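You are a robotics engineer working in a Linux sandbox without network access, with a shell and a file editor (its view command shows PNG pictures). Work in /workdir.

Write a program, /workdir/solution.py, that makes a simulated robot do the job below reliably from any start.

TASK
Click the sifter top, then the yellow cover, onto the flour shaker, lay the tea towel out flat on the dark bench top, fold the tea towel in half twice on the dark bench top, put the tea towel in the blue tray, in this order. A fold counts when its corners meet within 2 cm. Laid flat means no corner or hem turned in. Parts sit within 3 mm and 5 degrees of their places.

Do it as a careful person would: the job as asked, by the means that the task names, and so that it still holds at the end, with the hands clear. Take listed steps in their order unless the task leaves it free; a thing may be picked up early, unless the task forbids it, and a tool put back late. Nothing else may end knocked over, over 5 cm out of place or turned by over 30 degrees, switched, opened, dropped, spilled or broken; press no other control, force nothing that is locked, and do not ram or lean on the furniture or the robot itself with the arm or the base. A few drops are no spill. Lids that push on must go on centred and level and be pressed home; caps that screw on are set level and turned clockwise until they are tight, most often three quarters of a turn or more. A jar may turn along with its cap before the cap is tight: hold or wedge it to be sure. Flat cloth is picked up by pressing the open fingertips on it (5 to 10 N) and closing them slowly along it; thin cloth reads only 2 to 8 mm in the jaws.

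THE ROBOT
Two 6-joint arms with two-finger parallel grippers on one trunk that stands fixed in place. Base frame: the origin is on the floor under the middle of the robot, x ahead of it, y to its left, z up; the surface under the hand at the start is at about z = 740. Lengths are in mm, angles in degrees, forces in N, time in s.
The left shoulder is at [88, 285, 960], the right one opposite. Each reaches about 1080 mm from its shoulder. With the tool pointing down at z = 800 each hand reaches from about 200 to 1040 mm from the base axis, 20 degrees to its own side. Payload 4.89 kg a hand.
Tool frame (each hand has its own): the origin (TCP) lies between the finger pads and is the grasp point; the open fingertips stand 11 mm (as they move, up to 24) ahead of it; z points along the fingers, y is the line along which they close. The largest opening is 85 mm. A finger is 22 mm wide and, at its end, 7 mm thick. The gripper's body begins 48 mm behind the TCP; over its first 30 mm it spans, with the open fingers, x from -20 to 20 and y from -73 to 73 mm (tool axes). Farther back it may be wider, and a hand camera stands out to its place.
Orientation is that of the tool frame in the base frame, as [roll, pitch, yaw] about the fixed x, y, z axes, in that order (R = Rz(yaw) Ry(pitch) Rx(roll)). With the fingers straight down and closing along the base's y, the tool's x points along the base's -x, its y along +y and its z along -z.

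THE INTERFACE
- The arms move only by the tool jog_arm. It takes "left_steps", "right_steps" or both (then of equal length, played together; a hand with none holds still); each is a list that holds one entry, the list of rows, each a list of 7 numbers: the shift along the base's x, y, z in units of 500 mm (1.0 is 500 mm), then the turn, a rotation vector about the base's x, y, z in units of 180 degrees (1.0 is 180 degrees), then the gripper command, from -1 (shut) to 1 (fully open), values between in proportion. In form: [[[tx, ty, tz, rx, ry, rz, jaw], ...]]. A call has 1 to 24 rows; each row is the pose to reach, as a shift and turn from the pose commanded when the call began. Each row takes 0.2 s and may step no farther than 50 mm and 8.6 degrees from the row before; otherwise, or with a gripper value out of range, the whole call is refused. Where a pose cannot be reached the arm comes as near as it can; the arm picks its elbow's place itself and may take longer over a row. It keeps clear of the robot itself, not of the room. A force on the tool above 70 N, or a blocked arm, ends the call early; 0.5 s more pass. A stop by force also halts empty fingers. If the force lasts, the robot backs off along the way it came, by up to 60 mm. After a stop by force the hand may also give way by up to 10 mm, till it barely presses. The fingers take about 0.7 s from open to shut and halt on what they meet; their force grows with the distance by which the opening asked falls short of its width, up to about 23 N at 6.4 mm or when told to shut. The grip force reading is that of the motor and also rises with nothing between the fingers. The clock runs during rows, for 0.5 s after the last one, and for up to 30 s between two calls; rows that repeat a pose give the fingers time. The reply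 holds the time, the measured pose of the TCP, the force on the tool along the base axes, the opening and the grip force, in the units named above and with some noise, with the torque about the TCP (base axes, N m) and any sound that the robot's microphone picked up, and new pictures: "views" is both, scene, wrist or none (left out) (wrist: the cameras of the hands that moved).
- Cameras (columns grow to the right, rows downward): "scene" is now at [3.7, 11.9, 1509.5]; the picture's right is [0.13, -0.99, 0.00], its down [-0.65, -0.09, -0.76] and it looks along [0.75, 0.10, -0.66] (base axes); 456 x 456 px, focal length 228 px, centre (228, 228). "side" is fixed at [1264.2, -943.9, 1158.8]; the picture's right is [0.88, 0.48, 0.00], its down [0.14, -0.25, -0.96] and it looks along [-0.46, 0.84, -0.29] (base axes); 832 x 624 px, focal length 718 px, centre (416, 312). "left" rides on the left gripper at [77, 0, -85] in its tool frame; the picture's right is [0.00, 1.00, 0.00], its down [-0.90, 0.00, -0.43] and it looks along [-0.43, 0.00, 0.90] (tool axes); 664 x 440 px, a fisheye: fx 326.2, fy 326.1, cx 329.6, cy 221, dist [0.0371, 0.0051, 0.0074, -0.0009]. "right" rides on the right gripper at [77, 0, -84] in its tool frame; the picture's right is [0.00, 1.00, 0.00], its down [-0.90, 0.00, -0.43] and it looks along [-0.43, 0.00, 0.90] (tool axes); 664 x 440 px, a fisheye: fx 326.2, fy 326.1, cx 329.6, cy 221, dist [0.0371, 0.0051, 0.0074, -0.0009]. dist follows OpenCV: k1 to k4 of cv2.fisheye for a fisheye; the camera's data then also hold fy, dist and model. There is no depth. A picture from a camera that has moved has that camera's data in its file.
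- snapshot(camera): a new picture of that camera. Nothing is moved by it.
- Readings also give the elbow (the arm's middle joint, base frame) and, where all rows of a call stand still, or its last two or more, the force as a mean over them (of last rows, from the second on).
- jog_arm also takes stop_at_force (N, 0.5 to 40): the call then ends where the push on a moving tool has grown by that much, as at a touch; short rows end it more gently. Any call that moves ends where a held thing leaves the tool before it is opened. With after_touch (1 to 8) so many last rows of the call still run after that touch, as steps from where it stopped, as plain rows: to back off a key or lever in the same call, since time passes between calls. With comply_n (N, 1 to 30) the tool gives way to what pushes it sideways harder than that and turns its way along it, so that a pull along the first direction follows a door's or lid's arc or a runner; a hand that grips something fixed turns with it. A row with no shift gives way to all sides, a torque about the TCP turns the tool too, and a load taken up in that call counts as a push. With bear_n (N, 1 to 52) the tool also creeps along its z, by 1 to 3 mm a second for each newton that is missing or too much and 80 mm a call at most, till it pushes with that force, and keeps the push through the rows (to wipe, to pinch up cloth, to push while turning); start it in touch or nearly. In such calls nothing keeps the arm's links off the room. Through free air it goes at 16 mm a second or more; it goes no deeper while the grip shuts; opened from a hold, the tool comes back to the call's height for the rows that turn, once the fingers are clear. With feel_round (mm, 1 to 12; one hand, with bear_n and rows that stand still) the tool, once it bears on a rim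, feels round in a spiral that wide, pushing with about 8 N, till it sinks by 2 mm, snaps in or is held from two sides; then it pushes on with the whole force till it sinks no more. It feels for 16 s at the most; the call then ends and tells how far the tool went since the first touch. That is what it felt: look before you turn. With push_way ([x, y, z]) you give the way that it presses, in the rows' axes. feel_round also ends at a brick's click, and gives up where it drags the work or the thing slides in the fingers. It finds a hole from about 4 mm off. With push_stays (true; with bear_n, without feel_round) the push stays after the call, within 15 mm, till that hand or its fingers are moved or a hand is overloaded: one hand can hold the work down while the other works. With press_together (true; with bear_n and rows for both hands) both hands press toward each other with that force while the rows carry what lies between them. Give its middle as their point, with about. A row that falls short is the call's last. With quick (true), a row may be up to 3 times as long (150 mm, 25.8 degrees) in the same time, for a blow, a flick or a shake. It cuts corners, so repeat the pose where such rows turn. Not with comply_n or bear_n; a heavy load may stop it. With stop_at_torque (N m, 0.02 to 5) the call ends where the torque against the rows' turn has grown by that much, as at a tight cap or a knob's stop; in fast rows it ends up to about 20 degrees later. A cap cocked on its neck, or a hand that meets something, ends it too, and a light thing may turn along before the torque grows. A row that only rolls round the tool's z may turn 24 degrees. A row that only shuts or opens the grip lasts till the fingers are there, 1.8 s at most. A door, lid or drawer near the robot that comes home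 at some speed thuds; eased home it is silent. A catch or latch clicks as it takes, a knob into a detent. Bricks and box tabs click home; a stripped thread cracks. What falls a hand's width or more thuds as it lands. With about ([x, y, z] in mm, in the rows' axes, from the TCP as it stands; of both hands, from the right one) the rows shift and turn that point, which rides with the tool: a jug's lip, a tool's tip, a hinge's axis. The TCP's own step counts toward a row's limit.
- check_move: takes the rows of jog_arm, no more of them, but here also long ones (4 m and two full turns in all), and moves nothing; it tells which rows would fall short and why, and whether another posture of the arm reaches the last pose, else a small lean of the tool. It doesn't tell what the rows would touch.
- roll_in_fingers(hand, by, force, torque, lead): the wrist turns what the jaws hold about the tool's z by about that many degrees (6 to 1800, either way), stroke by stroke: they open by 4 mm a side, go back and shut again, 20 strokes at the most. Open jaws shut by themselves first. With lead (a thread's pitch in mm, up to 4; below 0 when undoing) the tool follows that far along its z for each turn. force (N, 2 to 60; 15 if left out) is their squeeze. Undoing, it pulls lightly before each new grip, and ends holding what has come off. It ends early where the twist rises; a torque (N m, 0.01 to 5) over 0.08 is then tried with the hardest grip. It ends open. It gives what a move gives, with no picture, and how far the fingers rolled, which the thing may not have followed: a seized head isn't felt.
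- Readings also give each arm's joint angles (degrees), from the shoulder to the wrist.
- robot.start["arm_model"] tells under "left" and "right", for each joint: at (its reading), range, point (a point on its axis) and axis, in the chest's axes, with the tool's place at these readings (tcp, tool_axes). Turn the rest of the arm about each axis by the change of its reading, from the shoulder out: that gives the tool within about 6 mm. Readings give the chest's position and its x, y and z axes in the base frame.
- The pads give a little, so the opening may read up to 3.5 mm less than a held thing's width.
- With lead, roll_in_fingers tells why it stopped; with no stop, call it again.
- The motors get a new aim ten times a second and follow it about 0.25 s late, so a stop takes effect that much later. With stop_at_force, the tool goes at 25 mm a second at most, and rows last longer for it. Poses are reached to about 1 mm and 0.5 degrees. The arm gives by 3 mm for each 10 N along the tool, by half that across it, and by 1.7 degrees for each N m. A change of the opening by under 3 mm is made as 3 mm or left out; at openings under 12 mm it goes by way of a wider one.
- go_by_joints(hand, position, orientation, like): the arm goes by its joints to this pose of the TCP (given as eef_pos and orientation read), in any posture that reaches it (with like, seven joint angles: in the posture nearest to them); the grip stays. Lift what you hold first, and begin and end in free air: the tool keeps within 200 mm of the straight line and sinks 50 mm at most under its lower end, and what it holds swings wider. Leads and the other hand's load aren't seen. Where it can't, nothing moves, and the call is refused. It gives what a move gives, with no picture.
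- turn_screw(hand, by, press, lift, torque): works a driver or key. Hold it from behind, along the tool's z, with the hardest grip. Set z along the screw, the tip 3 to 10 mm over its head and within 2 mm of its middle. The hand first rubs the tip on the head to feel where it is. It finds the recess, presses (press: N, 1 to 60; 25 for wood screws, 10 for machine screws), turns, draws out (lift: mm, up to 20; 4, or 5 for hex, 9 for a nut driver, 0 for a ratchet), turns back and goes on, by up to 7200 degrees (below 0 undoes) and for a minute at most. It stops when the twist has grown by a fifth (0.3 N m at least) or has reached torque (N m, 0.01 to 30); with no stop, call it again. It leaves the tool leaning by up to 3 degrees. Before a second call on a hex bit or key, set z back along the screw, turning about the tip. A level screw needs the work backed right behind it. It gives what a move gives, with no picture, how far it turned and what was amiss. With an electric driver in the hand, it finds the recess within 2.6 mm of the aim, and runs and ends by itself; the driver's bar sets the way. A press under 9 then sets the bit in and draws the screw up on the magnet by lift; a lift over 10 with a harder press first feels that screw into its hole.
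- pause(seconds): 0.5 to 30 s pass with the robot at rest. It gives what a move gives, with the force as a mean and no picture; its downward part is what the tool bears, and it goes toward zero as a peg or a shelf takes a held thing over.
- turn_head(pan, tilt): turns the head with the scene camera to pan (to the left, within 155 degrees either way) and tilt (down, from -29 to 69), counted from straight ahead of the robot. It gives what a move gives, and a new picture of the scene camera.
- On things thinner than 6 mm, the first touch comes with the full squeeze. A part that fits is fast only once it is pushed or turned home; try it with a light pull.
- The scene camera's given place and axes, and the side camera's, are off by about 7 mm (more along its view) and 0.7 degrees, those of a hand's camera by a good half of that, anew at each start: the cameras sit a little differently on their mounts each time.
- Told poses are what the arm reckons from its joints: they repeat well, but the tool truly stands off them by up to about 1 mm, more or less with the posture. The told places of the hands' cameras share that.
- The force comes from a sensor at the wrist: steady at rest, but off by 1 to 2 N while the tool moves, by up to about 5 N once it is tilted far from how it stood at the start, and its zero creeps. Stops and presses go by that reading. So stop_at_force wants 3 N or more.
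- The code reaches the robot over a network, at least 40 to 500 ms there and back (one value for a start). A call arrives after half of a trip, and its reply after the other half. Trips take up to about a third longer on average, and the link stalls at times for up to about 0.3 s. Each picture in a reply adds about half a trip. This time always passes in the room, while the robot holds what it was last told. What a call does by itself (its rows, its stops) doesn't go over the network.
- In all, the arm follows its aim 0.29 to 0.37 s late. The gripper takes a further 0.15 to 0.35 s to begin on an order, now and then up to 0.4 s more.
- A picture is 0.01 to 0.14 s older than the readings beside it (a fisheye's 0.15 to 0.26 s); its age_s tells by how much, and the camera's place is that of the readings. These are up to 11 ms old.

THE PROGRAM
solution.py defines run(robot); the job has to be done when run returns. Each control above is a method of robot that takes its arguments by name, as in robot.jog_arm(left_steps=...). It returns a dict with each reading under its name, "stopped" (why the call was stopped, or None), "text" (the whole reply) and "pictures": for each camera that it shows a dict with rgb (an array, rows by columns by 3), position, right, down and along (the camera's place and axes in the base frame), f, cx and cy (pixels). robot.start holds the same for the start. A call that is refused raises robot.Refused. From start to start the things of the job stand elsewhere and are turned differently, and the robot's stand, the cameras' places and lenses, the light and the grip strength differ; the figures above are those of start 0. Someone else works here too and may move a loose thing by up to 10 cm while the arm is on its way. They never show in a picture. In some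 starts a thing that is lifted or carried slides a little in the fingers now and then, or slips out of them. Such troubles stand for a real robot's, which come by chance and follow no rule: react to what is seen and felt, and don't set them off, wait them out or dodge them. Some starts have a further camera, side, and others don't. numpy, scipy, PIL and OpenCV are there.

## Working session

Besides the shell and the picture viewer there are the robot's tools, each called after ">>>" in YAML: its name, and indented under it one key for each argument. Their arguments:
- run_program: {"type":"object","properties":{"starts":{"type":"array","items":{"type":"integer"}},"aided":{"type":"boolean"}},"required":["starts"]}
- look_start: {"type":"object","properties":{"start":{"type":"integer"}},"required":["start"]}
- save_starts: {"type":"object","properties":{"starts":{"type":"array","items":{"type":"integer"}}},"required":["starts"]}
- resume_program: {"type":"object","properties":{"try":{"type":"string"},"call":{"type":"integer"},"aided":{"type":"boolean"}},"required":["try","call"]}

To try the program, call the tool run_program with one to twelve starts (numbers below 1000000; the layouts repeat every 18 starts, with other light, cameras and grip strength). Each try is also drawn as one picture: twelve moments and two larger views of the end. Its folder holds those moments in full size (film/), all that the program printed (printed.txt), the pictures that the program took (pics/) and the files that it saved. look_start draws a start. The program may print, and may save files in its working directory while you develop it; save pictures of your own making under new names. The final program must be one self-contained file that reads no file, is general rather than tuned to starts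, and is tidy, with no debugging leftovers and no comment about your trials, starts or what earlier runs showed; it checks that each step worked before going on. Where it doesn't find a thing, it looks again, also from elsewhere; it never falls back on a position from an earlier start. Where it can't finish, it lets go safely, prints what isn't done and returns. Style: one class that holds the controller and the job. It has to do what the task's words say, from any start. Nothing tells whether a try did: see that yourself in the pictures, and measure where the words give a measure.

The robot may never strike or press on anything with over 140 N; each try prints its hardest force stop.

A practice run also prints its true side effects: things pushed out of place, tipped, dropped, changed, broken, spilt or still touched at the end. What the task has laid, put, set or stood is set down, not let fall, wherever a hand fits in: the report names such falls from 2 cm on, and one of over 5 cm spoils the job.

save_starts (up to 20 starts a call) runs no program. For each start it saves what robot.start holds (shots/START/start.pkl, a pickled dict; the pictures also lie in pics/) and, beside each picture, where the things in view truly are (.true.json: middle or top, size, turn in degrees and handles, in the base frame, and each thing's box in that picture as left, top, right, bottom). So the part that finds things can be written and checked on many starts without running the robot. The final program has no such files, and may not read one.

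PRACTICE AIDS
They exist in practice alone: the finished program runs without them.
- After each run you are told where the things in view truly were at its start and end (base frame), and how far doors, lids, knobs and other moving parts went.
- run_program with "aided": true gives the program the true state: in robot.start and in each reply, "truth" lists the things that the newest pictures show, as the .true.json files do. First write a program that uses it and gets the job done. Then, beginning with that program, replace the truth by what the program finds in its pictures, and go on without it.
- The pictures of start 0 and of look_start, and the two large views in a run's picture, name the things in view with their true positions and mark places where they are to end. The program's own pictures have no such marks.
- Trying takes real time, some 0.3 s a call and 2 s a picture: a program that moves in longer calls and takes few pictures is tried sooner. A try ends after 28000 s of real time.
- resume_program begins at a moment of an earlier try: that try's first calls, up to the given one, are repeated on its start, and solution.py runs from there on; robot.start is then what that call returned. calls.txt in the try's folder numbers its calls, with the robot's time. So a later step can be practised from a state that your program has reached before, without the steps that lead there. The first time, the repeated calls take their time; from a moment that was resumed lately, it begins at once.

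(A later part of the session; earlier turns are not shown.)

```bash
cd /workdir/dev; cat p0_head.py
```

```text
"""Cap the flour shaker, then lay out, fold and put away the tea towel.

Lengths are in mm, angles in degrees, forces in N, all in the robot's base frame.
"""
import itertools

import cv2
import numpy as np
from scipy.optimize import least_squares
from scipy.spatial.transform import Rotation

LEFT, RIGHT = HANDS = ("left", "right")
SIDE = {LEFT: 1, RIGHT: -1}
NEAR, FAR = 1, -1           # the towel's long hems, by the way along x that leads from them into the cloth
UP = np.array([0.0, 0.0, 1.0])
OPEN = 85.0                 # widest opening of the jaws
REACH_OF_TIPS = 24.0        # shut fingertips ahead of the TCP
BENCH_Z = 740.0
SILL_Z = 1045.0             # top of the window sill along the bench's left end
TRAY_HEIGHT = 30.0

# Round parts: size, and the brightness profile (radius, weight) across the edge of the top face.
PARTS = {
    "shaker": dict(height=88.0, radius=27.5, edge=((23.0, -0.5), (24.8, 1.0), (26.8, -0.5))),
    "sifter": dict(height=22.0, radius=30.0, edge=((21.3, 0.5), (23.2, -1.0), (25.2, 0.5))),
    "cover": dict(height=14.0, radius=27.5, edge=((26.0, 1.0), (28.4, -1.0))),
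}
SEATED_TOP = {"sifter": 102.0, "cover": 108.0}  # height of the shaker with this lid clicked on
TOWEL_SHORT, TOWEL_LONG = 315.0, 428.0
# Outline of the towel, flat and folded once and twice: bounds of its depth and width, largest misfit of a quadrangle.
NEAT_SHAPES = (((305, 325), (423, 445), 9), ((420, 448), (140, 166), 14), ((202, 228), (146, 170), 14))
GRIP_INSET = 20.0           # from the folded towel's sides to the middle of the fingers that take its end
ONE_LAYER = 2.65            # a ridge of a single layer reads less than this in the jaws


def heading(degrees):
    """Level unit vector that points so many degrees to the left of straight ahead."""
    return np.array([np.cos(np.radians(degrees)), np.sin(np.radians(degrees)), 0.0])


def bearing(vector):
    return float(np.degrees(np.arctan2(vector[1], vector[0])))


def unit(vector):
    return np.asarray(vector, float) / max(np.linalg.norm(vector), 1e-9)


def at(point, height):
    """The point so high over the bench."""
    return np.array([point[0], point[1], BENCH_Z + height])


def fingers_down(yaw=0.0, lean=0.0, toward=None):
    """Tool pointing down, its camera looking along `yaw`, its tips leaning `toward` a bearing."""
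    axis = np.cross(heading(yaw if toward is None else toward), UP)
    return Rotation.from_rotvec(np.radians(lean) * axis) * Rotation.from_euler("xyz", [180, 0, 180 + yaw], degrees=True)


def tip_reach(opening):
    """The fingertips swing back as the jaws open."""
    return REACH_OF_TIPS - 0.9 * (57.0 - np.sqrt(57.0 ** 2 - (opening / 2 - 4.6) ** 2))


def hand_spheres(opening):
    """Fingers, knuckles, body, camera and plug of a hand as rows of x, y, z, radius in tool axes."""
    pairs = [(opening / 2 + 4, tip_reach(opening) - 10, 12), (opening / 2 + 10, -20, 18), (50, -62, 24)]
    return np.array([(0, side * y, z, r) for y, z, r in pairs for side in (-1, 1)]
                    + [(0, 0, -90, 42), (0, 0, -140, 45), (84, 0, -90, 24), (-52, 0, -105, 28)])


def camera_axes(picture):
    return np.array([picture["right"], picture["down"], picture["along"]], float)


def fisheye_gain(picture, angle):
    return 1 + sum(k * angle ** (2 * n + 2) for n, k in enumerate(picture["dist"]))


def to_pixels(picture, points):
    """Where points show in a hand camera's picture."""
    local = (np.asarray(points) - picture["position"]) @ camera_axes(picture).T
    radius = np.maximum(np.hypot(local[..., 0], local[..., 1]), 1e-6)
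    angle = np.arctan2(radius, local[..., 2])
    scale = angle * fisheye_gain(picture, angle) / radius
    return np.stack([picture["cx"] + picture["f"] * scale * local[..., 0],
                     picture["cy"] + picture["fy"] * scale * local[..., 1]], -1)


def to_plane(picture, pixels, z):
    """Where the rays through pixels of a hand camera meet the level plane at z."""
    offset = (pixels - [picture["cx"], picture["cy"]]) / [picture["f"], picture["fy"]]
    radius = angle = np.maximum(np.linalg.norm(offset, axis=1), 1e-9)
    for _ in range(6):
        angle = radius / fisheye_gain(picture, angle)
    rays = np.c_[offset * (np.sin(angle) / radius)[:, None], np.cos(angle)] @ camera_axes(picture)
    return picture["position"] + rays * ((z - picture["position"][2]) / rays[:, 2:])


def remounted(picture, error):
    """The picture with its camera shifted (mm) and turned (mrad) in its own axes."""
    axes = camera_axes(picture)
    right, down, along = Rotation.from_rotvec(error[3:] / 1000).as_matrix() @ axes
    return dict(picture, position=picture["position"] + error[:3] @ axes, right=right, down=down, along=along)


def clear_of_fingers(picture, position, rotation, opening, loaded=False):
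    """Mask of the pixels that show the room, not the hand, its load or the lens's dark corners."""
    rows, columns = picture["rgb"].shape[:2]
    clear = cv2.circle(np.zeros((rows, columns), np.uint8), (columns // 2, rows // 2), 350, 1, -1)
    clear[:2] = clear[-55:] = clear[:, :3] = clear[:, -3:] = 0
    half, tip = opening / 2, tip_reach(opening) + 3
    profile = [(half - 3, tip), (half + 13, tip), (half + 36, -24), (80, -52), (10, -52), (half - 5, -25)]
    shapes = [[(x, side * y, z) for x in (-14, 14) for y, z in profile] for side in (-1, 1)]
    if loaded:
        shapes.append([(x, y, z) for x in (-33, 33) for y in (-half, half) for z in (tip + 6, -8)])
    for shape in shapes:
        pixels = to_pixels(picture, position + rotation.apply(shape))
        cv2.fillConvexPoly(clear, cv2.convexHull(pixels.astype(np.int32)), 0)
    return clear


def plan_view(picture, box, height=0.0, step=1.0):
    """Log colours of the plane so high over the bench (rows along x, columns along y), and where it is in view."""
    x, y = np.meshgrid(np.arange(box[0], box[1], step), np.arange(box[2], box[3], step), indexing="ij")
    pixels = to_pixels(picture, np.stack([x, y, np.full_like(x, BENCH_Z + height)], -1)).astype(np.float32)
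    u, v = pixels[..., 0], pixels[..., 1]
    colours = cv2.remap(np.log(picture["rgb"].astype(np.float32) + 5), u, v, cv2.INTER_LINEAR)
    return colours, cv2.remap(picture["clear"], u, v, cv2.INTER_NEAREST) > 0


def disc(radius):
    return cv2.getStructuringElement(cv2.MORPH_ELLIPSE, (2 * int(radius) + 1,) * 2)


def disc_mean(image, radius):
    kernel = disc(radius).astype(np.float32)
    return cv2.filter2D(image.astype(np.float32), -1, kernel / kernel.sum())


def outlines(mask):
    """Outer contours of a plan view's mask as arrays of row, column; the largest first."""
    found = cv2.findContours(mask.astype(np.uint8), cv2.RETR_EXTERNAL, cv2.CHAIN_APPROX_NONE)[0]
    return [c[:, 0, ::-1].astype(np.float32) for c in sorted(found, key=cv2.contourArea, reverse=True)]


def tip_of(outline, outward):
    """The outline's point farthest along a direction, and the directions of the two edges that leave it."""
    index = (outline @ outward[:2]).argmax()
    ring = np.roll(outline, -index, axis=0) - outline[index]
    return outline[index], *(unit(way[(np.linalg.norm(way, axis=1) > 45).argmax()]) for way in (ring, ring[::-1]))


def spot_on_cloth(outline, corner, along, inward, margin=15.0):
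    """The place nearest to a corner, a finger's width inside its hem, that has cloth all round it."""
    contour = outline.astype(np.float32)
    spots = [(a + abs(25 - b) / 2, corner + a * along + b * inward) for a in range(18, 90, 4) for b in range(1, 50, 4)]
    return min(spots, key=lambda spot: spot[0] + 10 * max(0, margin - cv2.pointPolygonTest(contour, spot[1], True)))[1]


def quadrangle(outline):
    """Corners of the four straight sides that fit an outline, anticlockwise from near right, and its largest misfit."""
    box = cv2.boxPoints(cv2.minAreaRect(outline.astype(np.float32))).astype(float)
    middle = box.mean(0)
    box = box[np.argsort([bearing(corner - middle) for corner in box])]
    normals, offsets = [], []
    for start, end in zip(box, np.roll(box, -1, axis=0)):
        along, inward = unit(end - start), middle - (start + end) / 2
        share = (outline - start) @ along / np.linalg.norm(end - start)
        side = outline[(np.abs(share - 0.5) < 0.4) & ((outline - start) @ inward < 0.6 * inward @ inward)]
        dx, dy, x, y = cv2.fitLine(side.astype(np.float32), cv2.DIST_HUBER, 0, 0.01, 0.01).ravel() \
            if len(side) > 10 else (*along, *start)
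        normals.append([-dy, dx])
        offsets.append(dx * y - dy * x)
    corners = np.array([np.linalg.lstsq([normals[i - 1], normals[i]], [offsets[i - 1], offsets[i]], rcond=None)[0]
                        for i in range(4)])
    border = np.linspace(corners, np.roll(corners, -1, axis=0), 30).reshape(-1, 2)
    return corners, np.linalg.norm(border[:, None] - outline, axis=2).min(1).max()


def side_lengths(corners):
    """Of the right, far, left and near side."""
    return np.linalg.norm(np.roll(corners, -1, axis=0) - corners, axis=1)


def times_folded(corners, misfit, slack=0.0):
    """0 for a towel that lies flat, 1 or 2 for one neatly folded so often, else None."""
    deep, wide = side_lengths(corners).reshape(2, 2).T
    for folds, (depth, width, most_misfit) in enumerate(NEAT_SHAPES):
        if all(low - slack < min(sides) and max(sides) < high + slack for sides, (low, high) in ((deep, depth), (wide, width))) \
                and misfit < most_misfit + slack:
            return folds
    return None


def skew(corners):
    """How far the far side is shifted to the left of the near side."""
    return (corners[1:3].mean(0) - corners[[0, 3]].mean(0)) @ unit(corners[2:].mean(0) - corners[:2].mean(0))


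def is_spread(corners):
    deep, wide = side_lengths(corners).reshape(2, 2).T
    return min(deep) > TOWEL_SHORT - 45 and max(abs(wide - TOWEL_LONG)) < 35


def flawed_far_only(outline, corners):
    """Whether the towel lies spread with its near corners out, but with a far corner or the far hem turned in."""
    gaps = np.linalg.norm(corners[:, None] - outline, axis=2).min(1)
    return is_spread(corners) and max(gaps[[0, 3]]) < 9 and (max(gaps[1:3]) > 9 or min(side_lengths(corners)) < TOWEL_SHORT - 10)


def weave_slant(picture, start, end, inward):
    """By how many degrees the checks just inside a line run askew to it."""
    along = np.linspace(start, end, int(np.linalg.norm(end - start) / 1.5))
    points = along[len(along) // 8:-len(along) // 8, None] + np.arange(8, 60, 1.5)[:, None] * inward
    pixels = to_pixels(picture, np.insert(points, 2, BENCH_Z + 3, axis=-1)).astype(np.float32)
    colours = cv2.remap(np.log(picture["rgb"].astype(np.float32) + 5), pixels[..., 0], pixels[..., 1], cv2.INTER_LINEAR)
    down, right = np.gradient(cv2.GaussianBlur(colours[..., 0] - colours[..., 1], (0, 0), 1.2))
    slope = (down + 1j * right)[3:-3, 3:-3]
    turns = [np.angle((part ** 4 / (np.abs(part) ** 3 + 1e-9)).sum(), deg=True) / 4 for part in np.array_split(slope, 3)]
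    return 0.6 * np.abs(turns).mean() + 0.4 * np.ptp(turns)


def long_hems(picture, outline):
    """Long hems that lie on top and run across the bench, each as (flaw, right end, left end, way into the cloth)."""
    hull = cv2.approxPolyDP(cv2.convexHull(outline.astype(np.float32)), 5, True)[:, 0].astype(float)
    hems = []
    for right, left in itertools.permutations(hull, 2):
        length, along = np.linalg.norm(left - right), unit(left - right)
        inward = np.array([along[1], -along[0]])
        inward *= np.sign(inward @ (outline.mean(0) - right))
        depths = (outline - right) @ inward
        if TOWEL_LONG - 85 < length < TOWEL_LONG + 20 and along[1] > 0.55 and depths.max() > 215 and depths.min() > -135:
            slant = weave_slant(picture, right, left, inward)
            if slant < 11:
                hems.append((slant + abs(length - TOWEL_LONG) / 12, right, left, inward))
    return hems


class Job:
    """The controller and the job. A step that goes wrong raises RuntimeError and is tried afresh."""

    def __init__(self, robot):
        self.robot = robot
        self.now = robot.start
        self.model = robot.start["arm_model"]
        self.aim = {hand: self.pose(hand) for hand in HANDS}
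        self.jaw = {hand: OPEN for hand in HANDS}
        self.held = {}                                  # hand -> least opening while it has its load
        self.mount_error = {hand: np.zeros(6) for hand in HANDS}
        self.front = self.left_end = None               # the bench's edges
        self.tray = None                                # corners of the tray's rim
        self.places = {}                                # part -> where it was last seen
        self.lids_on = []
        self.snaps = 0                                  # heard since the last lid was picked up
        self.in_hand = None                             # the part that the left hand took last
        self.taken_from = None                          # its place then, and the TCP's offset from its foot
        self.shaker_home = None                         # set while the shaker stands aside
        self.folds = None                               # how often the towel is folded since it lay flat
        self.squarings = 0                              # tries to set the flat towel's skew
        self.lays = []                                  # hems by which it was laid since it was shaken out
```

```bash
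cd /workdir/dev; cat p1_motion.py p2_vision.py
```

```text
    # ---------------------------------------------------------------- motion

    def pose(self, hand):
        return (np.array(self.now[hand + "_eef_pos"], float),
                Rotation.from_euler("xyz", self.now[hand + "_orientation"], degrees=True))

    def shoulder(self, hand):
        return np.add(self.model[hand]["point"][0], self.robot.start["chest position"])

    def opening(self, hand):
        return self.now[hand + "_gripper_width"]

    def play(self, rows, **options):
        """Run rows of (position, rotation, opening) for each hand; True unless the robot stopped early."""
        count = max(map(len, rows.values()))
        for first in range(0, count, 24):
            chunk = {hand: [way[min(i, len(way) - 1)] for i in range(first, min(first + 24, count))]
                     for hand, way in rows.items()}
            steps = {}
            for hand, way in chunk.items():
                origin, turn = self.aim[hand]
                steps[hand + "_steps"] = [[[*map(float, (p - origin) / 500),
                                            *map(float, (r * turn.inv()).as_rotvec() / np.pi),
                                            float(np.clip(2 * jaw / OPEN - 1, -1, 1))] for p, r, jaw in way]]
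            self.now = self.robot.jog_arm(**steps, **options)
            stopped = self.now["stopped"]
            self.snaps += any(line.startswith("heard") and "snap" in line for line in self.now["text"].splitlines())
            for hand, way in chunk.items():
                position, rotation, self.jaw[hand] = way[-1]
                true_position, true_rotation = self.pose(hand)
                arrived = (np.linalg.norm(true_position - position) < 8
                           and (true_rotation * rotation.inv()).magnitude() < 0.06)
                keep = arrived and not stopped and "bear_n" not in options
                self.aim[hand] = (position, rotation) if keep else (true_position, true_rotation)
            for hand, least in list(self.held.items()):
                if self.opening(hand) < least:
                    del self.held[hand]
                    raise RuntimeError(f"the {hand} hand lost its load")
            if stopped:
                if "stop_at_force" not in options:
                    raise RuntimeError(stopped)
                return False
        return True

    def move(self, ways, step=45.0, rest=0, **options):
        """Lead each hand through its waypoints (position, rotation, opening); what is left out stays."""
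        ways = {hand: way if isinstance(way, list) else [way] for hand, way in ways.items()}
        last = {hand: (*self.aim[hand], self.jaw[hand]) for hand in ways}
        rows = {hand: [] for hand in ways}
        for index in range(max(map(len, ways.values()))):
            goal, count = {}, 1
            for hand, way in ways.items():
                given = (*way[min(index, len(way) - 1)], None, None)
                position, rotation, jaw = (old if new is None else new for old, new in zip(last[hand], given))
                goal[hand] = (np.asarray(position, float), rotation, jaw)
                count = max(count, np.linalg.norm(position - last[hand][0]) / step,
                            np.degrees((rotation * last[hand][1].inv()).magnitude()) / 8.3)
            count = int(np.ceil(count))
            for hand in ways:
                (p0, r0, _), (p1, r1, jaw) = last[hand], goal[hand]
                turn = (r1 * r0.inv()).as_rotvec()
                rows[hand] += [(p0 + (p1 - p0) * i / count, Rotation.from_rotvec(turn * i / count) * r0, jaw)
                               for i in range(1, count + 1)]
            last = goal
        finished = self.play({hand: way + way[-1:] * rest for hand, way in rows.items()}, **options)
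        if finished and rest and not options:
            self.aim.update({hand: self.pose(hand) for hand in ways})
        return finished

    def travel(self, goals, height=0.0, rest=1):
        """Go to the goals by way of at least this height over the bench; if an arm falls short, on an inner way."""
        for inward in (0, 60):
            ways = {}
            for hand, (position, rotation, *jaw) in goals.items():
                here = self.aim[hand][0]
                ways[hand] = [(at(here + inward * unit(self.shoulder(hand) - here), max(height, here[2] - BENCH_Z)),),
                              (at(position, max(height, position[2] - BENCH_Z)), rotation, *jaw), (position,)]
            self.move(ways, rest=rest)
            if all(np.linalg.norm(self.aim[hand][0] - goal[0]) < 10 for hand, goal in goals.items()):
                return
        raise RuntimeError("an arm fell short of its goal")

    def set_jaws(self, openings, **options):
        """Step each hand's jaws through the openings and wait until they stand still."""
        self.play({hand: [(*self.aim[hand], jaw) for jaw in steps] for hand, steps in openings.items()}, **options)
        for _ in range(4):
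            moving = [hand for hand in openings if self.opening(hand) > self.jaw[hand] + 4
                      and self.now[hand + "_grasp_force"] < 12 or self.opening(hand) < self.jaw[hand] - 6]
            if not moving:
                break
            self.play({hand: [(*self.aim[hand], self.jaw[hand])] for hand in moving})

    def let_go(self, openings):
        for hand in openings:
            self.held.pop(hand, None)
        self.set_jaws({hand: [jaw] for hand, jaw in openings.items()})

    def joints_for(self, hand, position, rotation):
        """Places of the arm's joints with the tool at this pose, or None if it is out of easy reach."""
        model = self.model[hand]
        limits = np.array(model["range"], float).T + [[8], [-8]]
        limits[:, 2] = 0
        chest = np.array(self.robot.start["chest position"])
        angles = np.array(model["at"], float)
        for _ in range(30):
            turn, shift, points, axes = np.eye(3), np.zeros(3), [], []
            for point, axis, change in zip(model["point"], model["axis"], np.radians(angles - model["at"])):
                points.append(turn @ point + shift)
                axes.append(turn @ axis)
                swing = cv2.Rodrigues(axes[-1] * change)[0]
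                turn, shift = swing @ turn, swing @ (shift - points[-1]) + points[-1]
            tcp, tool = turn @ model["tcp"] + shift, turn @ np.transpose(model["tool_axes"])
            miss = np.r_[position - chest - tcp, 300 * Rotation.from_matrix(rotation.as_matrix() @ tool.T).as_rotvec()]
            if np.linalg.norm(miss) < 1:
                return np.array(points) + chest
            jacobian = np.vstack([np.cross(axes, tcp - np.array(points)).T, 300 * np.transpose(axes)])
            change = np.degrees(jacobian.T @ np.linalg.solve(jacobian @ jacobian.T + 25 * np.eye(6), miss))
            angles = np.clip(angles + change * min(1, 25 / np.abs(change).max()), *limits)
        return None

    def reaches(self, hand, position, rotation):
        """Whether the arm gets there with its elbow and wrist clear of the window sill."""
        joints = self.joints_for(hand, position, rotation)
        return joints is not None and all(y < self.left_end - 76 or z > SILL_Z + 70 for _, y, z in joints[3:])

    def leaning_to_reach(self, hand, position, yaw, least=0.0, toward=None, ahead=0.0, splay=0.0):
        """The most upright tool that gets a point so far ahead of its TCP there; it leans outward by default."""
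        if toward is None:
            toward = bearing(position - self.shoulder(hand))
        for lean in np.arange(least, 69, 4):
            rotation = fingers_down(yaw, lean, toward) * Rotation.from_euler("y", -splay, degrees=True)
            tcp = position - rotation.apply([0, 0, ahead])
            if self.reaches(hand, tcp, rotation) and self.reaches(hand, at(tcp, max(tcp[2] - BENCH_Z, 110) + 20), rotation):
                return rotation
        raise RuntimeError(f"{np.round(position)} is out of the {hand} hand's reach")

    def clearance(self, position, rotation, opening, ignore=()):
        """Least gap between the hand at this pose and the round parts."""
        spheres = hand_spheres(opening)
        centres = position + rotation.apply(spheres[:, :3])
        gaps = [100.0]
        for name, place in self.places.items():
            if name not in ignore:
                beside = np.linalg.norm(centres[:, :2] - place[:2], axis=1) - 30
                above = centres[:, 2] - BENCH_Z - self.height_of(name)
                gaps.append((np.hypot(np.maximum(beside, 0), np.maximum(above, 0)) - spheres[:, 3]).min())
        return min(gaps)

    # ---------------------------------------------------------------- seeing

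    def picture(self, hand):
        """A picture of the hand's camera, corrected for its mount, with a mask of what the fingers leave clear."""
        picture = remounted(self.robot.snapshot(camera=hand)["pictures"][hand], self.mount_error[hand])
        clear = clear_of_fingers(picture, *self.pose(hand), self.opening(hand), hand in self.held)
        return dict(picture, hand=hand, clear=clear)

    def against_wood(self, picture, box, height=0.0, step=1.0):
        """Plan view in log ratios to the bench's own colour, as red, green, blue and where it is in view."""
        colours, seen = plan_view(picture, (600, 1100, -380, 680), step=6.0)
        colours = colours[seen]
        warmth, redness = colours[:, 0] - colours[:, 2], colours[:, 0] - colours[:, 1]
        brown = colours[(warmth > 0.02) & (warmth < 0.5) & (redness > 0.04) & (redness < 0.35)]
        if len(brown) < 50:
            raise RuntimeError("the bench is not in view")
        wood = np.median(brown[brown[:, 1] <= np.percentile(brown[:, 1], 70)], axis=0)
        colours, seen = plan_view(picture, box, height, step)
        return (*np.moveaxis(colours - wood, -1, 0), seen)

    def grain_matches(self, first, second, size=56, slack=20):
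        """Pixels in two pictures that show the same patches of wood grain."""
        middle = (first["position"] + second["position"]) / 2
        box = (600, 980, middle[1] - 300, middle[1] + 300)
        grain, usable = [], True
        for picture in (first, second):
            red, green, blue, seen = self.against_wood(picture, box)
            usable = usable & seen & (np.abs(green) < 0.45) & (np.abs(red - blue) < 0.22)
            colours = np.dstack([red, green, blue])
            grain.append(cv2.GaussianBlur(colours, (0, 0), 1.5) - cv2.GaussianBlur(colours, (0, 0), 6))
        pairs = []
        for i, j in itertools.product(*(range(slack, n - size - slack, size // 2) for n in usable.shape)):
            if not usable[i - 4:i + size + 4, j - 4:j + size + 4].all():
                continue
            fit = cv2.matchTemplate(grain[1][i - slack:i + size + slack, j - slack:j + size + slack],
                                    grain[0][i:i + size, j:j + size], cv2.TM_CCOEFF_NORMED)
            u, v = np.unravel_index(fit.argmax(), fit.shape)
            if fit[u, v] > 0.5 and 0 < min(u, v) and max(u, v) < 2 * slack:
                fine = [(a - c) / (2 * (a - 2 * b + c)) for a, b, c in (fit[u - 1:u + 2, v], fit[u, v - 1:v + 2])]
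                point = at((box[0] + i + size / 2, box[2] + j + size / 2), 0)
                pairs.append((point, point + [u + fine[0] - slack, v + fine[1] - slack, 0]))
        pairs = np.reshape(pairs, (-1, 2, 3))
        return to_pixels(first, pairs[:, 0]), to_pixels(second, pairs[:, 1])

    def calibrate(self, pictures):
        """Find how the hand cameras sit on their mounts, so that the wood grain agrees between the pictures."""
        links = [(a, b, *self.grain_matches(a, b)) for a, b in itertools.combinations(pictures, 2)]

        def misfit(errors):
            error = dict(zip(HANDS, errors.reshape(2, 6)))
            gaps = [to_plane(remounted(a, error[a["hand"]]), in_a, BENCH_Z)
                    - to_plane(remounted(b, error[b["hand"]]), in_b, BENCH_Z) for a, b, in_a, in_b in links if len(in_a)]
            return np.concatenate([gap[:, :2].ravel() for gap in gaps] + [0.05 * errors])

        errors = least_squares(misfit, np.zeros(12), loss="soft_l1").x
        errors = least_squares(misfit, errors, loss="cauchy", f_scale=0.7).x
        self.mount_error = dict(zip(HANDS, errors.reshape(2, 6)))
        return [remounted(picture, self.mount_error[picture["hand"]]) for picture in pictures]

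    def find_bench(self, picture):
        """The front edge and the left end are where the brown of the wood ends."""
        box = (540, 900, 150, 900)
        red, _, blue, seen = self.against_wood(picture, box)
        warmth = np.where(seen, np.clip(red - blue, -0.3, 0.1), np.nan)

        def steepest_rise(profile):
            rise = np.nan_to_num(np.convolve(profile, np.r_[np.ones(6), -np.ones(6)], "valid"))
            return int(rise.argmax()) + 5.5

        self.front = box[0] + steepest_rise(np.ma.masked_invalid(warmth[:140, :400]).mean(1).filled(np.nan))
        self.left_end = box[3] - 1 - steepest_rise(np.ma.masked_invalid(warmth[80:, :400:-1]).mean(0).filled(np.nan))

    def find_tray(self, picture):
        """Note the corners of the tray's rim if the whole of it is in view."""
        box = (self.front - 40, self.front + 520, picture["position"][1] - 380, picture["position"][1] + 380)
        red, _, blue, seen = self.against_wood(picture, box, TRAY_HEIGHT, 2.0)
        on_bench = np.arange(len(red))[:, None] * 2.0 > 40
        mask = cv2.morphologyEx((seen & on_bench & (blue - red > 0.45)).astype(np.uint8), cv2.MORPH_OPEN, disc(2))
        for outline in outlines(mask)[:1]:
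            rectangle = cv2.minAreaRect(outline * 2.0)
            if 215 < min(rectangle[1]) < 260 and 280 < max(rectangle[1]) < 325:
                self.tray = cv2.boxPoints(rectangle).astype(float) + [box[0], box[2]]
                return True
        return False

    def height_of(self, name):
        return SEATED_TOP[self.lids_on[-1]] if name == "shaker" and self.lids_on else PARTS[name]["height"]

    def face_of(self, name):
        """The part whose top face shows from above."""
        return self.lids_on[-1] if name == "shaker" and self.lids_on else name

    def spot_part(self, name, pictures):
        """Rough place of a part: a disc of its colour on which the pictures agree at its height."""
        step, face = 2.0, self.face_of(name)
        box = (self.front, self.front + 500, self.tray[:, 1].max(), self.left_end)
        x, y = np.meshgrid(np.arange(box[0], box[1], step), np.arange(box[2], box[3], step), indexing="ij")
        total, views, darkest = 0.0, 0, np.inf
        for picture in pictures:
            red, green, blue, seen = self.against_wood(picture, box, self.height_of(name), step)
            if face == "cover":
                alike = (green > 0.35) & (green - blue > 0.1) & (red - green < 0.1)
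            else:
                alike = ((blue - red > 0.21) | (green > 0.55)) & (blue - red < 0.54) & (red - green < -0.08)
            in_view = disc_mean(seen, 20 / step) > 0.9
            share = (disc_mean(alike, 26 / step) - 2 * (disc_mean(alike, 60 / step) - 0.42).clip(0)
                     - 10 * disc_mean(red - green > 0.25, 22 / step) - 0.15 * (y > self.left_end - 70))
            total, views = total + in_view * share, views + in_view
            darkest = np.minimum(darkest, np.where(in_view, disc_mean(green, 14 / step), np.inf))
        score = total / np.maximum(views, 1) - 0.1 * (views < len(pictures))
        score[(darkest > 0.12) == (face == "shaker")] -= 0.3
        for other, place in self.places.items():
            if other != name:
                score[np.hypot(x - place[0], y - place[1]) < 45] = 0
        best = cv2.GaussianBlur(score.astype(np.float32), (0, 0), 2).argmax()
        return at((x.flat[best], y.flat[best]), 0) if score.flat[best] > 0.6 else None

    def fit_rim(self, picture, face, near, height, slack=12.0):
        """Exact middle of a part's top face close to a place, or None if its edge does not show there."""
        angles = np.radians(np.arange(0, 360, 5))
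        ring = np.c_[np.cos(angles), np.sin(angles), np.zeros_like(angles)]
        grey = np.log(picture["rgb"][..., :2].mean(-1, dtype=np.float32) + 5)
        centre = at(near, height)
        for span, step in ((slack, 1.0), (1.2, 0.2)):
            ticks = np.arange(-span, span + step / 2, step)
            centres = centre + np.array([(dx, dy, 0) for dx in ticks for dy in ticks])
            contrast = 0
            for radius, weight in PARTS[face]["edge"]:
                pixels = to_pixels(picture, centres[:, None] + radius * ring).astype(np.float32)
                contrast = contrast + weight * cv2.remap(grey, pixels[..., 0], pixels[..., 1], cv2.INTER_CUBIC)
            best = np.tanh(contrast / (0.5 if face == "cover" else 0.2)).mean(1).argmax()
            centre, support = centres[best], (contrast[best] > 0.015).mean()
        return at(centre, 0) if support > 0.72 else None

    def find_towel(self, picture, height=1.0, depth=600.0):
        """Outline of the bright patch on the bench that has the most red checks, or None."""
        step = 1.5
        box = (self.front + 2, self.front + depth, self.tray[:, 1].min() - 60, self.left_end - 8)
        red, green, blue, seen = self.against_wood(picture, box, height, step)
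        bright = np.maximum(red, 0.8 * blue) + 0.4 * (red - green).clip(0)
        bare = (seen & (cv2.dilate(np.uint8(bright > 0.55), disc(4)) == 0)).astype(np.float32)
        sheen = cv2.blur(bright * bare, (31, 31)) / np.maximum(cv2.blur(bare, (31, 31)), 0.01)
        cloth = seen & (bright > 0.33 + 0.6 * sheen.clip(0, 0.35)) & (blue - red < 0.5)
        cloth = cv2.morphologyEx(cloth.astype(np.uint8), cv2.MORPH_CLOSE, disc(3))
        count, patches = cv2.connectedComponents(cv2.morphologyEx(cloth, cv2.MORPH_OPEN, disc(1)))
        checks = np.bincount(patches[(red - green > 0.3) & (patches > 0)], minlength=count)
        if checks.max() < 30:
            return None
        return outlines(patches == checks.argmax())[0].astype(float) * step + [box[0], box[2]]
```

```bash
cd /workdir/dev; cat p3_lids.py p5_job.py devwrap.py r2.py pv.py off.py; ls
```

```text
    # ---------------------------------------------------------------- the bench and the shaker

    def right_rest(self):
        """Pose from which the right hand sees the tray and is out of the left hand's way."""
        y = -260.0 if self.tray is None else self.tray[:, 1].mean() - 120
        return at((745, y), 350), fingers_down(15), OPEN

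    def survey(self):
        """Calibrate the hand cameras and find the bench, the tray and the three parts."""
        pictures, self.mount_error = [], {hand: np.zeros(6) for hand in HANDS}
        self.move({LEFT: (at((720, 430), 370), fingers_down(), OPEN),
                   RIGHT: (at((730, -40), 270), fingers_down(75), OPEN)}, rest=1)
        pictures += [self.picture(hand) for hand in HANDS]
        self.move({LEFT: (at((780, 330), 260), fingers_down(-80)), RIGHT: self.right_rest()}, rest=1)
        pictures += [self.picture(hand) for hand in HANDS]
        self.move({LEFT: (at((780, 290), 380), fingers_down())}, rest=1)
        pictures = self.calibrate(pictures + [self.picture(LEFT)])
        self.find_bench(pictures[0])
        if not self.find_tray(pictures[3]):
            self.search_tray()
        for name in ("cover", "shaker", "sifter"):
            self.note_place(name, self.spot_part(name, pictures[0::4]))
        return True

    def search_tray(self):
        position, rotation, jaw = self.right_rest()
        for shift in ((0, 0, 0), (40, 90, 20), (-50, 60, 50), (40, -90, 20), (-50, -60, 50), (80, 0, 30)):
            goal = position + shift
            self.travel({RIGHT: (goal, self.leaning_to_reach(RIGHT, goal, 15), jaw)}, 150)
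            if self.find_tray(self.picture(RIGHT)):
                return
        raise RuntimeError("the tray is not to be seen")

    def note_place(self, name, place):
        if place is None:
            self.places.pop(name, None)
        else:
            self.places[name] = place

    def search_parts(self, attempt):
        """Look over the bench afresh, from other places each time."""
        x = (740, 800, 700)[attempt % 3]
        pictures = []
        for y in (self.left_end - 250, self.left_end - (430, 400, 600)[attempt % 3]):
            self.travel({LEFT: (at((x, y), 340), self.leaning_to_reach(LEFT, at((x, y), 340), 0))}, 180)
            pictures.append(self.picture(LEFT))
        loose = [name for name in ("cover", "shaker", "sifter") if name not in self.lids_on and name != self.carried()]
        self.places = {}
        for name in loose:
            self.note_place(name, self.spot_part(name, pictures))

    def carried(self):
        return self.in_hand if LEFT in self.held else None

    def locate(self, name, yaw=0.0):
        """Exact place of a part, seen from close above it."""
        for attempt in range(4):
            if name in self.places:
                over = at(self.places[name] + 45 * heading(yaw), self.height_of(name) / 4 + 150)
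                self.travel({LEFT: (over, self.leaning_to_reach(LEFT, over, yaw))}, 155)
                picture = self.picture(LEFT)
                place = self.fit_rim(picture, self.face_of(name), self.places[name], self.height_of(name), 15.0)
                if place is not None:
                    self.places[name] = place
                    return place
            self.search_parts(attempt)
        raise RuntimeError(f"the {name} is not to be seen")

    def choose_grip(self, stations, opening, ignore):
        """Yaw and lean of the left hand that suit all the TCP stations: in reach and clear of the other parts."""
        best, least = None, np.inf
        for lean in (0, 8, -8, 16, -16, 22, -22, 28, -28):
            for yaw in range(-120, 121, 15):
                rotation = fingers_down(yaw, lean)
                gap = min(self.clearance(station, rotation, opening, ignore) for station in stations)
                cost = abs(lean) + 0.03 * abs(yaw) + 3 * max(0, 18 - gap)
                if cost < least and all(self.reaches(LEFT, station + lift * UP, rotation)
                                        for station in stations for lift in (0, 70)):
                    best, least = (yaw, lean), cost
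        if best is None:
            raise RuntimeError("no grip is in reach")
        return best

    def take_part(self, name, tip_height, goal):
        """Grip a part in a way that suits its goal too; gives the TCP's offset from its foot, and the hand's yaw."""
        width = 2 * PARTS["sifter" if name == "shaker" else name]["radius"]
        wide = width + 18
        for _ in range(4):
            place = self.locate(name)
            yaw, lean = self.choose_grip([foot + (tip_height + tip_reach(width)) * UP for foot in (place, goal)],
                                         wide, (name,))
            rotation = fingers_down(yaw, lean)
            offset = (tip_height + 11 * np.sin(np.radians(abs(lean)))) * UP - rotation.apply([0, 0, tip_reach(width)])
            self.travel({LEFT: (place + offset + 75 * UP, rotation, wide)}, 155)
            place = self.fit_rim(self.picture(LEFT), self.face_of(name), place, self.height_of(name), 6.0)
            if place is None:
                continue
            self.places[name] = place
            if not self.move({LEFT: [(place + offset + 45 * UP,), (place + offset,)]}, step=15, rest=1, stop_at_force=8):
                continue
            self.set_jaws({LEFT: [0]})
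            if abs(self.opening(LEFT) - width + 1.5) < 3.5:
                self.held[LEFT], self.in_hand = width - 8, name
                self.taken_from = self.places.pop(name), self.pose(LEFT)[0] - place
                return self.pose(LEFT)[0] - place, yaw
            self.let_go({LEFT: wide})
        raise RuntimeError(f"the {name} could not be gripped")

    def set_down(self, foot, offset):
        """Lower the part in the left hand until the bench bears it, and leave it there."""
        self.move({LEFT: (foot + offset - 12 * UP,)}, step=6, stop_at_force=4)
        self.places[self.in_hand] = foot
        self.let_go({LEFT: 78})
        self.move({LEFT: (self.aim[LEFT][0] + 50 * UP,)})

    def press(self, force, **options):
        self.move({LEFT: (None,)}, rest=2, bear_n=force, push_way=[0, 0, -1], **options)

    def seat_lid(self, name, offset, yaw):
        """Push the lid in the hand onto the shaker; True if it has snapped on or sits deep enough to let go."""
        rotation, seat = self.aim[LEFT][1], SEATED_TOP[name] - PARTS[name]["height"]
        for _ in range(3):
            self.move({LEFT: (at(self.aim[LEFT][0], max(self.aim[LEFT][0][2] - BENCH_Z, 155)),)})
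            foot = self.locate("shaker", yaw) + offset
            self.move({LEFT: (foot + (self.height_of("shaker") + 25) * UP, rotation)}, step=30, rest=1)
            if self.move({LEFT: (foot + (seat - 6) * UP,)}, step=5, stop_at_force=5):
                continue
            self.press(17)
            if not self.snaps and self.pose(LEFT)[0][2] > foot[2] + seat + 3:
                self.press(17, feel_round=6)
            return self.snaps > 0 or self.pose(LEFT)[0][2] < foot[2] + seat + 3
        return False

    def press_home(self, name):
        """Press on the middle of the lid with shut fingertips; True once it has been heard to snap."""
        rotation = self.aim[LEFT][1]
        top = at(self.places["shaker"], SEATED_TOP[name] + 3) - rotation.apply([0, 0, REACH_OF_TIPS])
        self.move({LEFT: (top + 30 * UP,)})
        self.set_jaws({LEFT: [0]})
        for force in (30, 45):
            touched = not self.move({LEFT: (top - 10 * UP,)}, step=5, stop_at_force=5)
            if touched:
                self.press(force)
            self.move({LEFT: (top + 35 * UP, rotation)})
            if self.snaps or not touched:
                break
        return touched and self.snaps > 0

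    def click_on(self, name):
        """Carry a lid to the shaker and click it on. One that slipped out right above it may only need the press."""
        shaker = self.places["shaker"] if "shaker" in self.places else self.locate("shaker")
        slipped = self.in_hand == name and name not in self.places and np.linalg.norm((self.aim[LEFT][0] - shaker)[:2]) < 35
        if not (slipped and self.press_home(name)):
            self.snaps = 0
            offset, yaw = self.take_part(name, 3.0, shaker + (SEATED_TOP[name] - PARTS[name]["height"]) * UP)
            if not self.seat_lid(name, offset, yaw):
                raise RuntimeError(f"the {name} did not go onto the shaker")
            self.let_go({LEFT: 78})
            if not self.press_home(name):
                raise RuntimeError(f"the {name} did not snap on")
        self.lids_on.append(name)
        return True

    def shift_shaker(self, goal):
        """Move the capped shaker just clear of the bench, round the left of the towel, without turning it."""
        offset, _ = self.take_part("shaker", 76.0, goal)
        start = self.pose(LEFT)[0] - offset
        bend = at(min(start, goal, key=lambda foot: foot[1]), 0) + [0, min(120, abs(goal[1] - start[1])), 0]
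        self.move({LEFT: [(foot + offset + 6 * UP,) for foot in (start, bend, goal)]}, step=30, rest=1)
        self.set_down(goal, offset)

    def clear_bench(self):
        """Stand the shaker aside if it is where the towel needs room."""
        place = self.locate("shaker")
        if place[0] < 830 or place[1] < self.towel_side() + 570:
            if self.shaker_home is None:
                self.shaker_home = place
            self.shift_shaker(at((self.front + 350, self.left_end - 125), 0))
        return True

    def return_shaker(self):
        if self.shaker_home is not None and np.linalg.norm(self.locate("shaker") - self.shaker_home) > 15:
            self.shift_shaker(self.shaker_home)
            return False
        return True

    # ---------------------------------------------------------------- the job

    def let_part_go(self):
        """Set down on the bench a part that is still held, and take the left hand up."""
        if LEFT in self.held:
            foot, offset = self.taken_from
            self.travel({LEFT: (foot + offset + 20 * UP, self.aim[LEFT][1])}, 155)
            self.set_down(foot, offset)
        self.let_go({LEFT: 78})
        self.move({LEFT: (at(self.aim[LEFT][0], max(155, self.aim[LEFT][0][2] - BENCH_Z)),)})

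    def persist(self, step, recover, tries):
        """Run a step until it gives True, getting the hands free after each mishap."""
        for _ in range(tries):
            try:
                if step():
                    return True
            except (RuntimeError, self.robot.Refused) as trouble:
                print("Trying again:", trouble)
                self.note(str(trouble))
                try:
                    recover()
                except (RuntimeError, self.robot.Refused) as trouble:
                    print("While letting go:", trouble)
        return False

    def work(self):
        stages = [("survey the bench", self.survey, self.let_part_go, 3),
                  ("click the sifter top on", lambda: self.click_on("sifter"), self.let_part_go, 5),
                  ("click the cover on", lambda: self.click_on("cover"), self.let_part_go, 5),
                  ("make room for the towel", self.clear_bench, self.let_part_go, 4),
                  ("lay out, fold and put away the towel", self.work_on_towel, self.hands_off, 45),
                  ("stand the shaker back", self.return_shaker, self.let_part_go, 3)]
        for index, (_, step, recover, tries) in enumerate(stages):
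            if not self.persist(step, recover, tries):
                print("Not done:", "; ".join(stage[0] for stage in stages[index:]))
                return
            self.checkpoint("stage%d" % index)
        self.move({LEFT: (at(self.aim[LEFT][0], 200),)})
        print("Done.")



import pickle, time, traceback, sys
np.set_printoptions(precision=1, suppress=True, linewidth=200)
T0 = time.time()
STARTS = {552:0,527:1,537:2,553:3,331:4,575:5,529:6,523:7,307:8,522:9,633:10,534:11,639:12,618:13,334:14,492:15,461:16,623:17}
class Spy:
    def __init__(s, robot):
        s.robot = robot; s.start = robot.start; s.Refused = robot.Refused; s.n = 0; s.truth = {}; s.t = robot.start.get("t", 0)
        s.note(robot.start); s.log = open("log.txt", "w"); s.notes = open("notes.txt", "w")
    def note(s, r):
        for x in r.get("truth") or []: s.truth[x["name"]] = x
    def __getattr__(s, name):
        f = getattr(s.robot, name)
        def call(**kw):
            r = f(**kw); s.n += 1; s.note(r); s.t = r.get("t", s.t)
            fr = [x.name for x in traceback.extract_stack()[:-1] if x.filename.endswith("solution.py") and x.name not in ("run", "play", "move", "call", "work")]
            if name != "snapshot":
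                extra = [l for l in r["text"].split("\n") if not l.startswith(("left_", "right_", "t:", "chest", "head", "left joints", "right joints", "stops so", "hardest"))]
                print(s.n, "t=%.1f" % s.t, ">".join(fr[-3:]), {k: v for k, v in kw.items() if "steps" not in k}, *[f"| {h[0]} {r[h+'_eef_pos']} F{r[h+'_wrist_force']} w{r[h+'_gripper_width']} g{r[h+'_grasp_force']}" for h in HANDS if h + "_steps" in kw], extra or "", file=s.log, flush=True)
            else: print(s.n, "snapshot", kw, ">".join(fr[-3:]), file=s.log, flush=True)
            return r
        return call
class Dev(Job):
    def picture(s, hand):
        p = super().picture(hand)
        who = [x.name for x in traceback.extract_stack()[:-1]][-1]
        tag = "%03d_%s_%s" % (s.robot.n, hand[0], who)
        pickle.dump(dict(pic=p, truth=dict(s.robot.truth), state=s.state(), pose=s.pose(hand)), open(tag + ".pkl", "wb"))
        s.last_tag = tag
        return p
    def state(s): return {k: v for k, v in s.__dict__.items() if k not in ("robot", "now")}
    def checkpoint(s, name):
        print("CHECKPOINT", name, "call", s.robot.n, "t=%.0f" % s.robot.t, "real %.0f" % (time.time() - T0), file=s.robot.notes, flush=True)
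        pickle.dump((s.state(), s.now, {k: v for k, v in s.robot.start.items() if k != "pictures"}), open("cp_%s.pkl" % name, "wb"))
    def restore(s, path):
        st, now, start = pickle.load(open(path, "rb")); s.__dict__.update(st); s.now = now; s.robot.start = start
def make(robot):
    spy = Spy(robot)
    if "arm_model" not in spy.start: spy.start = dict(spy.start, arm_model=None)
    j = Dev(spy); j.cams = tuple(c for c in ("side",) if c in (robot.start.get("pictures") or {"side": 0})); j.var = STARTS.get(int(robot.start["left_eef_pos"][0]), -1)
    return j
LIMIT = [1e9]; VERBOSE = [False]
def _note(s, tag, *vals):
    t = s.robot.truth.get("tea towel")
    txt = ""
    if t and tag in ("look", "tray", "laid", "bared", "trail"):
        c = np.array(t["own_corners"])
        txt = "| open %.2f top %d" % (t["lies_open"], t["top_z"] - 740)
        if t["lies_open"] > 0.66: txt += " sides %s" % np.linalg.norm(c - np.roll(c, -1, 0), axis=1).astype(int)
        elif tag in ("look", "tray"): txt += " gaps %s" % sorted(int(np.linalg.norm(a - b)) for a, b in itertools.combinations(c, 2))
    if tag in ("look", "tray"): vals = [v for v in vals if np.ndim(v) < 2]
    print("%s #%d t%.0f" % (tag, s.robot.n, s.robot.t), *[str(np.round(v).astype(int).tolist()).replace(" ", "") if not isinstance(v, str) else v for v in vals], txt, file=s.robot.notes, flush=True)
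    if tag == "look" and s.robot.t > LIMIT[0] and vals[0] == "None": raise TimeoutError("limit")
Dev.note = _note
def _shot(s, tag, cam="side"):
    if cam not in s.cams: return
    r = s.robot.snapshot(camera=cam)
    t = s.robot.truth.get("tea towel")
    if t and VERBOSE[0]: corners_now(s, tag)
    cv2.imwrite("s%03d_%s.jpg" % (s.robot.n, tag), r["pictures"][cam]["rgb"][:, :, ::-1])
Dev.shot = _shot
def _closeup(s, tag):
    if VERBOSE[0]:
        cv2.imwrite("c_%03d_%s.jpg" % (s.robot.n, tag), s.robot.snapshot(camera=RIGHT)["pictures"][RIGHT]["rgb"][:, :, ::-1]); corners_now(s, tag)
Dev.closeup = _closeup
Dev.cams = ("side",)
def resume(j, robot, path, held=()):
    now = robot.start
    j.restore(path); j.now = now
    j.aim = {h: j.pose(h) for h in HANDS}
    j.jaw = {h: (0 if h in held else j.opening(h)) for h in HANDS}
    j.held = {h: 0.6 for h in held}
def resume_at(j, robot, run, tag):
    import glob
    resume(j, robot, "/workdir/runs/%s/cp_%s.pkl" % (run, "lids" if run < "030" else "stage3"))
    st = pickle.load(open(glob.glob("/workdir/runs/%s/%s*.pkl" % (run, tag))[0], "rb"))["state"]
    j.__dict__.update({k: v for k, v in st.items() if k not in ("aim", "jaw", "held")})
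def look(j, h=1.0):
    picture, outline = j.look_at_towel(h); corners, misfit = quadrangle(outline)
    j.note("look", str(times_folded(corners, misfit)), side_lengths(corners), misfit, np.linalg.norm(corners[:, None] - outline, axis=2).min(1))
    j.pic, j.outline = picture, outline
    return corners
def corners_now(j, tag):
    c = np.array(j.robot.truth["tea towel"]["own_corners"]) - [0, 0, 740]
    print("   ", tag, c.round().astype(int).tolist(), "top", j.robot.truth["tea towel"]["top_z"] - 740, "tips", [(j.tips(h) - [0, 0, 740]).round().astype(int).tolist() for h in HANDS], file=j.robot.notes, flush=True)
def run(robot):
    j = make(robot)
    LIMIT[0] = 620
    try:
        j.work()
        j.checkpoint("end")
    except TimeoutError: pass
    except Exception:
        print(traceback.format_exc()[-400:], file=j.robot.notes, flush=True)
import sys,glob,pickle,cv2,numpy as np
sys.path.insert(0,'/workdir/dev')
from geo import ortho
def tile(f,box,res=1.0,z=742,mark=True):
    d=pickle.load(open(f,'rb')); p=d['pic']
    im=ortho(p,*box,z,res)[:,:,::-1].copy()
    t=d['truth'].get('tea towel')
    if t and mark:
        for k,c in enumerate(t["own_corners"]): cv2.circle(im,(int((box[3]-c[1])/res),int((box[1]-c[0])/res)),2,(0,200,0) if k%2==0 else (255,0,0),-1)
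    cv2.putText(im,f.split('/')[-2][4:]+' '+f.split('/')[-1][:-4],(3,14),0,0.45,(0,255,255),1)
    return im
def sheet(ims,cols,out='/workdir/tmp/a.png'):
    while len(ims)%cols: ims.append(ims[0]*0)
    cv2.imwrite(out,np.vstack([np.hstack(ims[i:i+cols]) for i in range(0,len(ims),cols)]))
if __name__=='__main__':
    cols=int(sys.argv[1]); res=float(sys.argv[2]); box=[int(x) for x in sys.argv[3].split(',')]
    fs=[f for a in sys.argv[4:] for f in sorted(glob.glob('/workdir/runs/'+a+'.pkl'))]
    sheet([tile(f,box,res) for f in fs],cols)
import sys,pickle,numpy as np,types
sys.path.insert(0,'/workdir')
import importlib, solution as S
from solution import *
def load(path):
    st,now,start=pickle.load(open(path,'rb'))
    j=S.Job.__new__(S.Job); j.__dict__.update(st); j.now=now; j.robot=types.SimpleNamespace(start=start); return j
an.py
an2.py
base.py
cal_test.py
corn.py
cz.py
devwrap.py
e1.py
e2.py
e3.py
e4.py
e5.py
e54.py
e55.py
e57.py
e58.py
e59.py
e6.py
e60.py
e7.py
ed.py
f2stat.py
fake.py
flatstat.py
geo.py
mask1.py
mask2.py
mk.sh
mont.py
nn.py
notes.sh
off.py
old
old_p4.py
ontop.py
p0_045.bak
p0_053.bak
p0_056.bak
p0_060.bak
p0_head.py
p0_sfold.bak
p1_motion.py
p2_vision.py
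p3_038.bak
p3_lids.py
p4_038.bak
p4_045.bak
p4_053.bak
p4_056.bak
p4_060.bak
p4_sfold.bak
p4_towel.py
p5_job.py
pv.py
r0.py
r1.py
r10.py
r11.py
r12.py
r2.py
r3.py
r4.py
r5.py
r6.py
r7.py
r8.py
r9.py
raw.py
reach1.py
sh.py
skew.py
sv.py
t1.py
t2.py
t_reach.py
trailstat.py
v2.sh
view.sh
```

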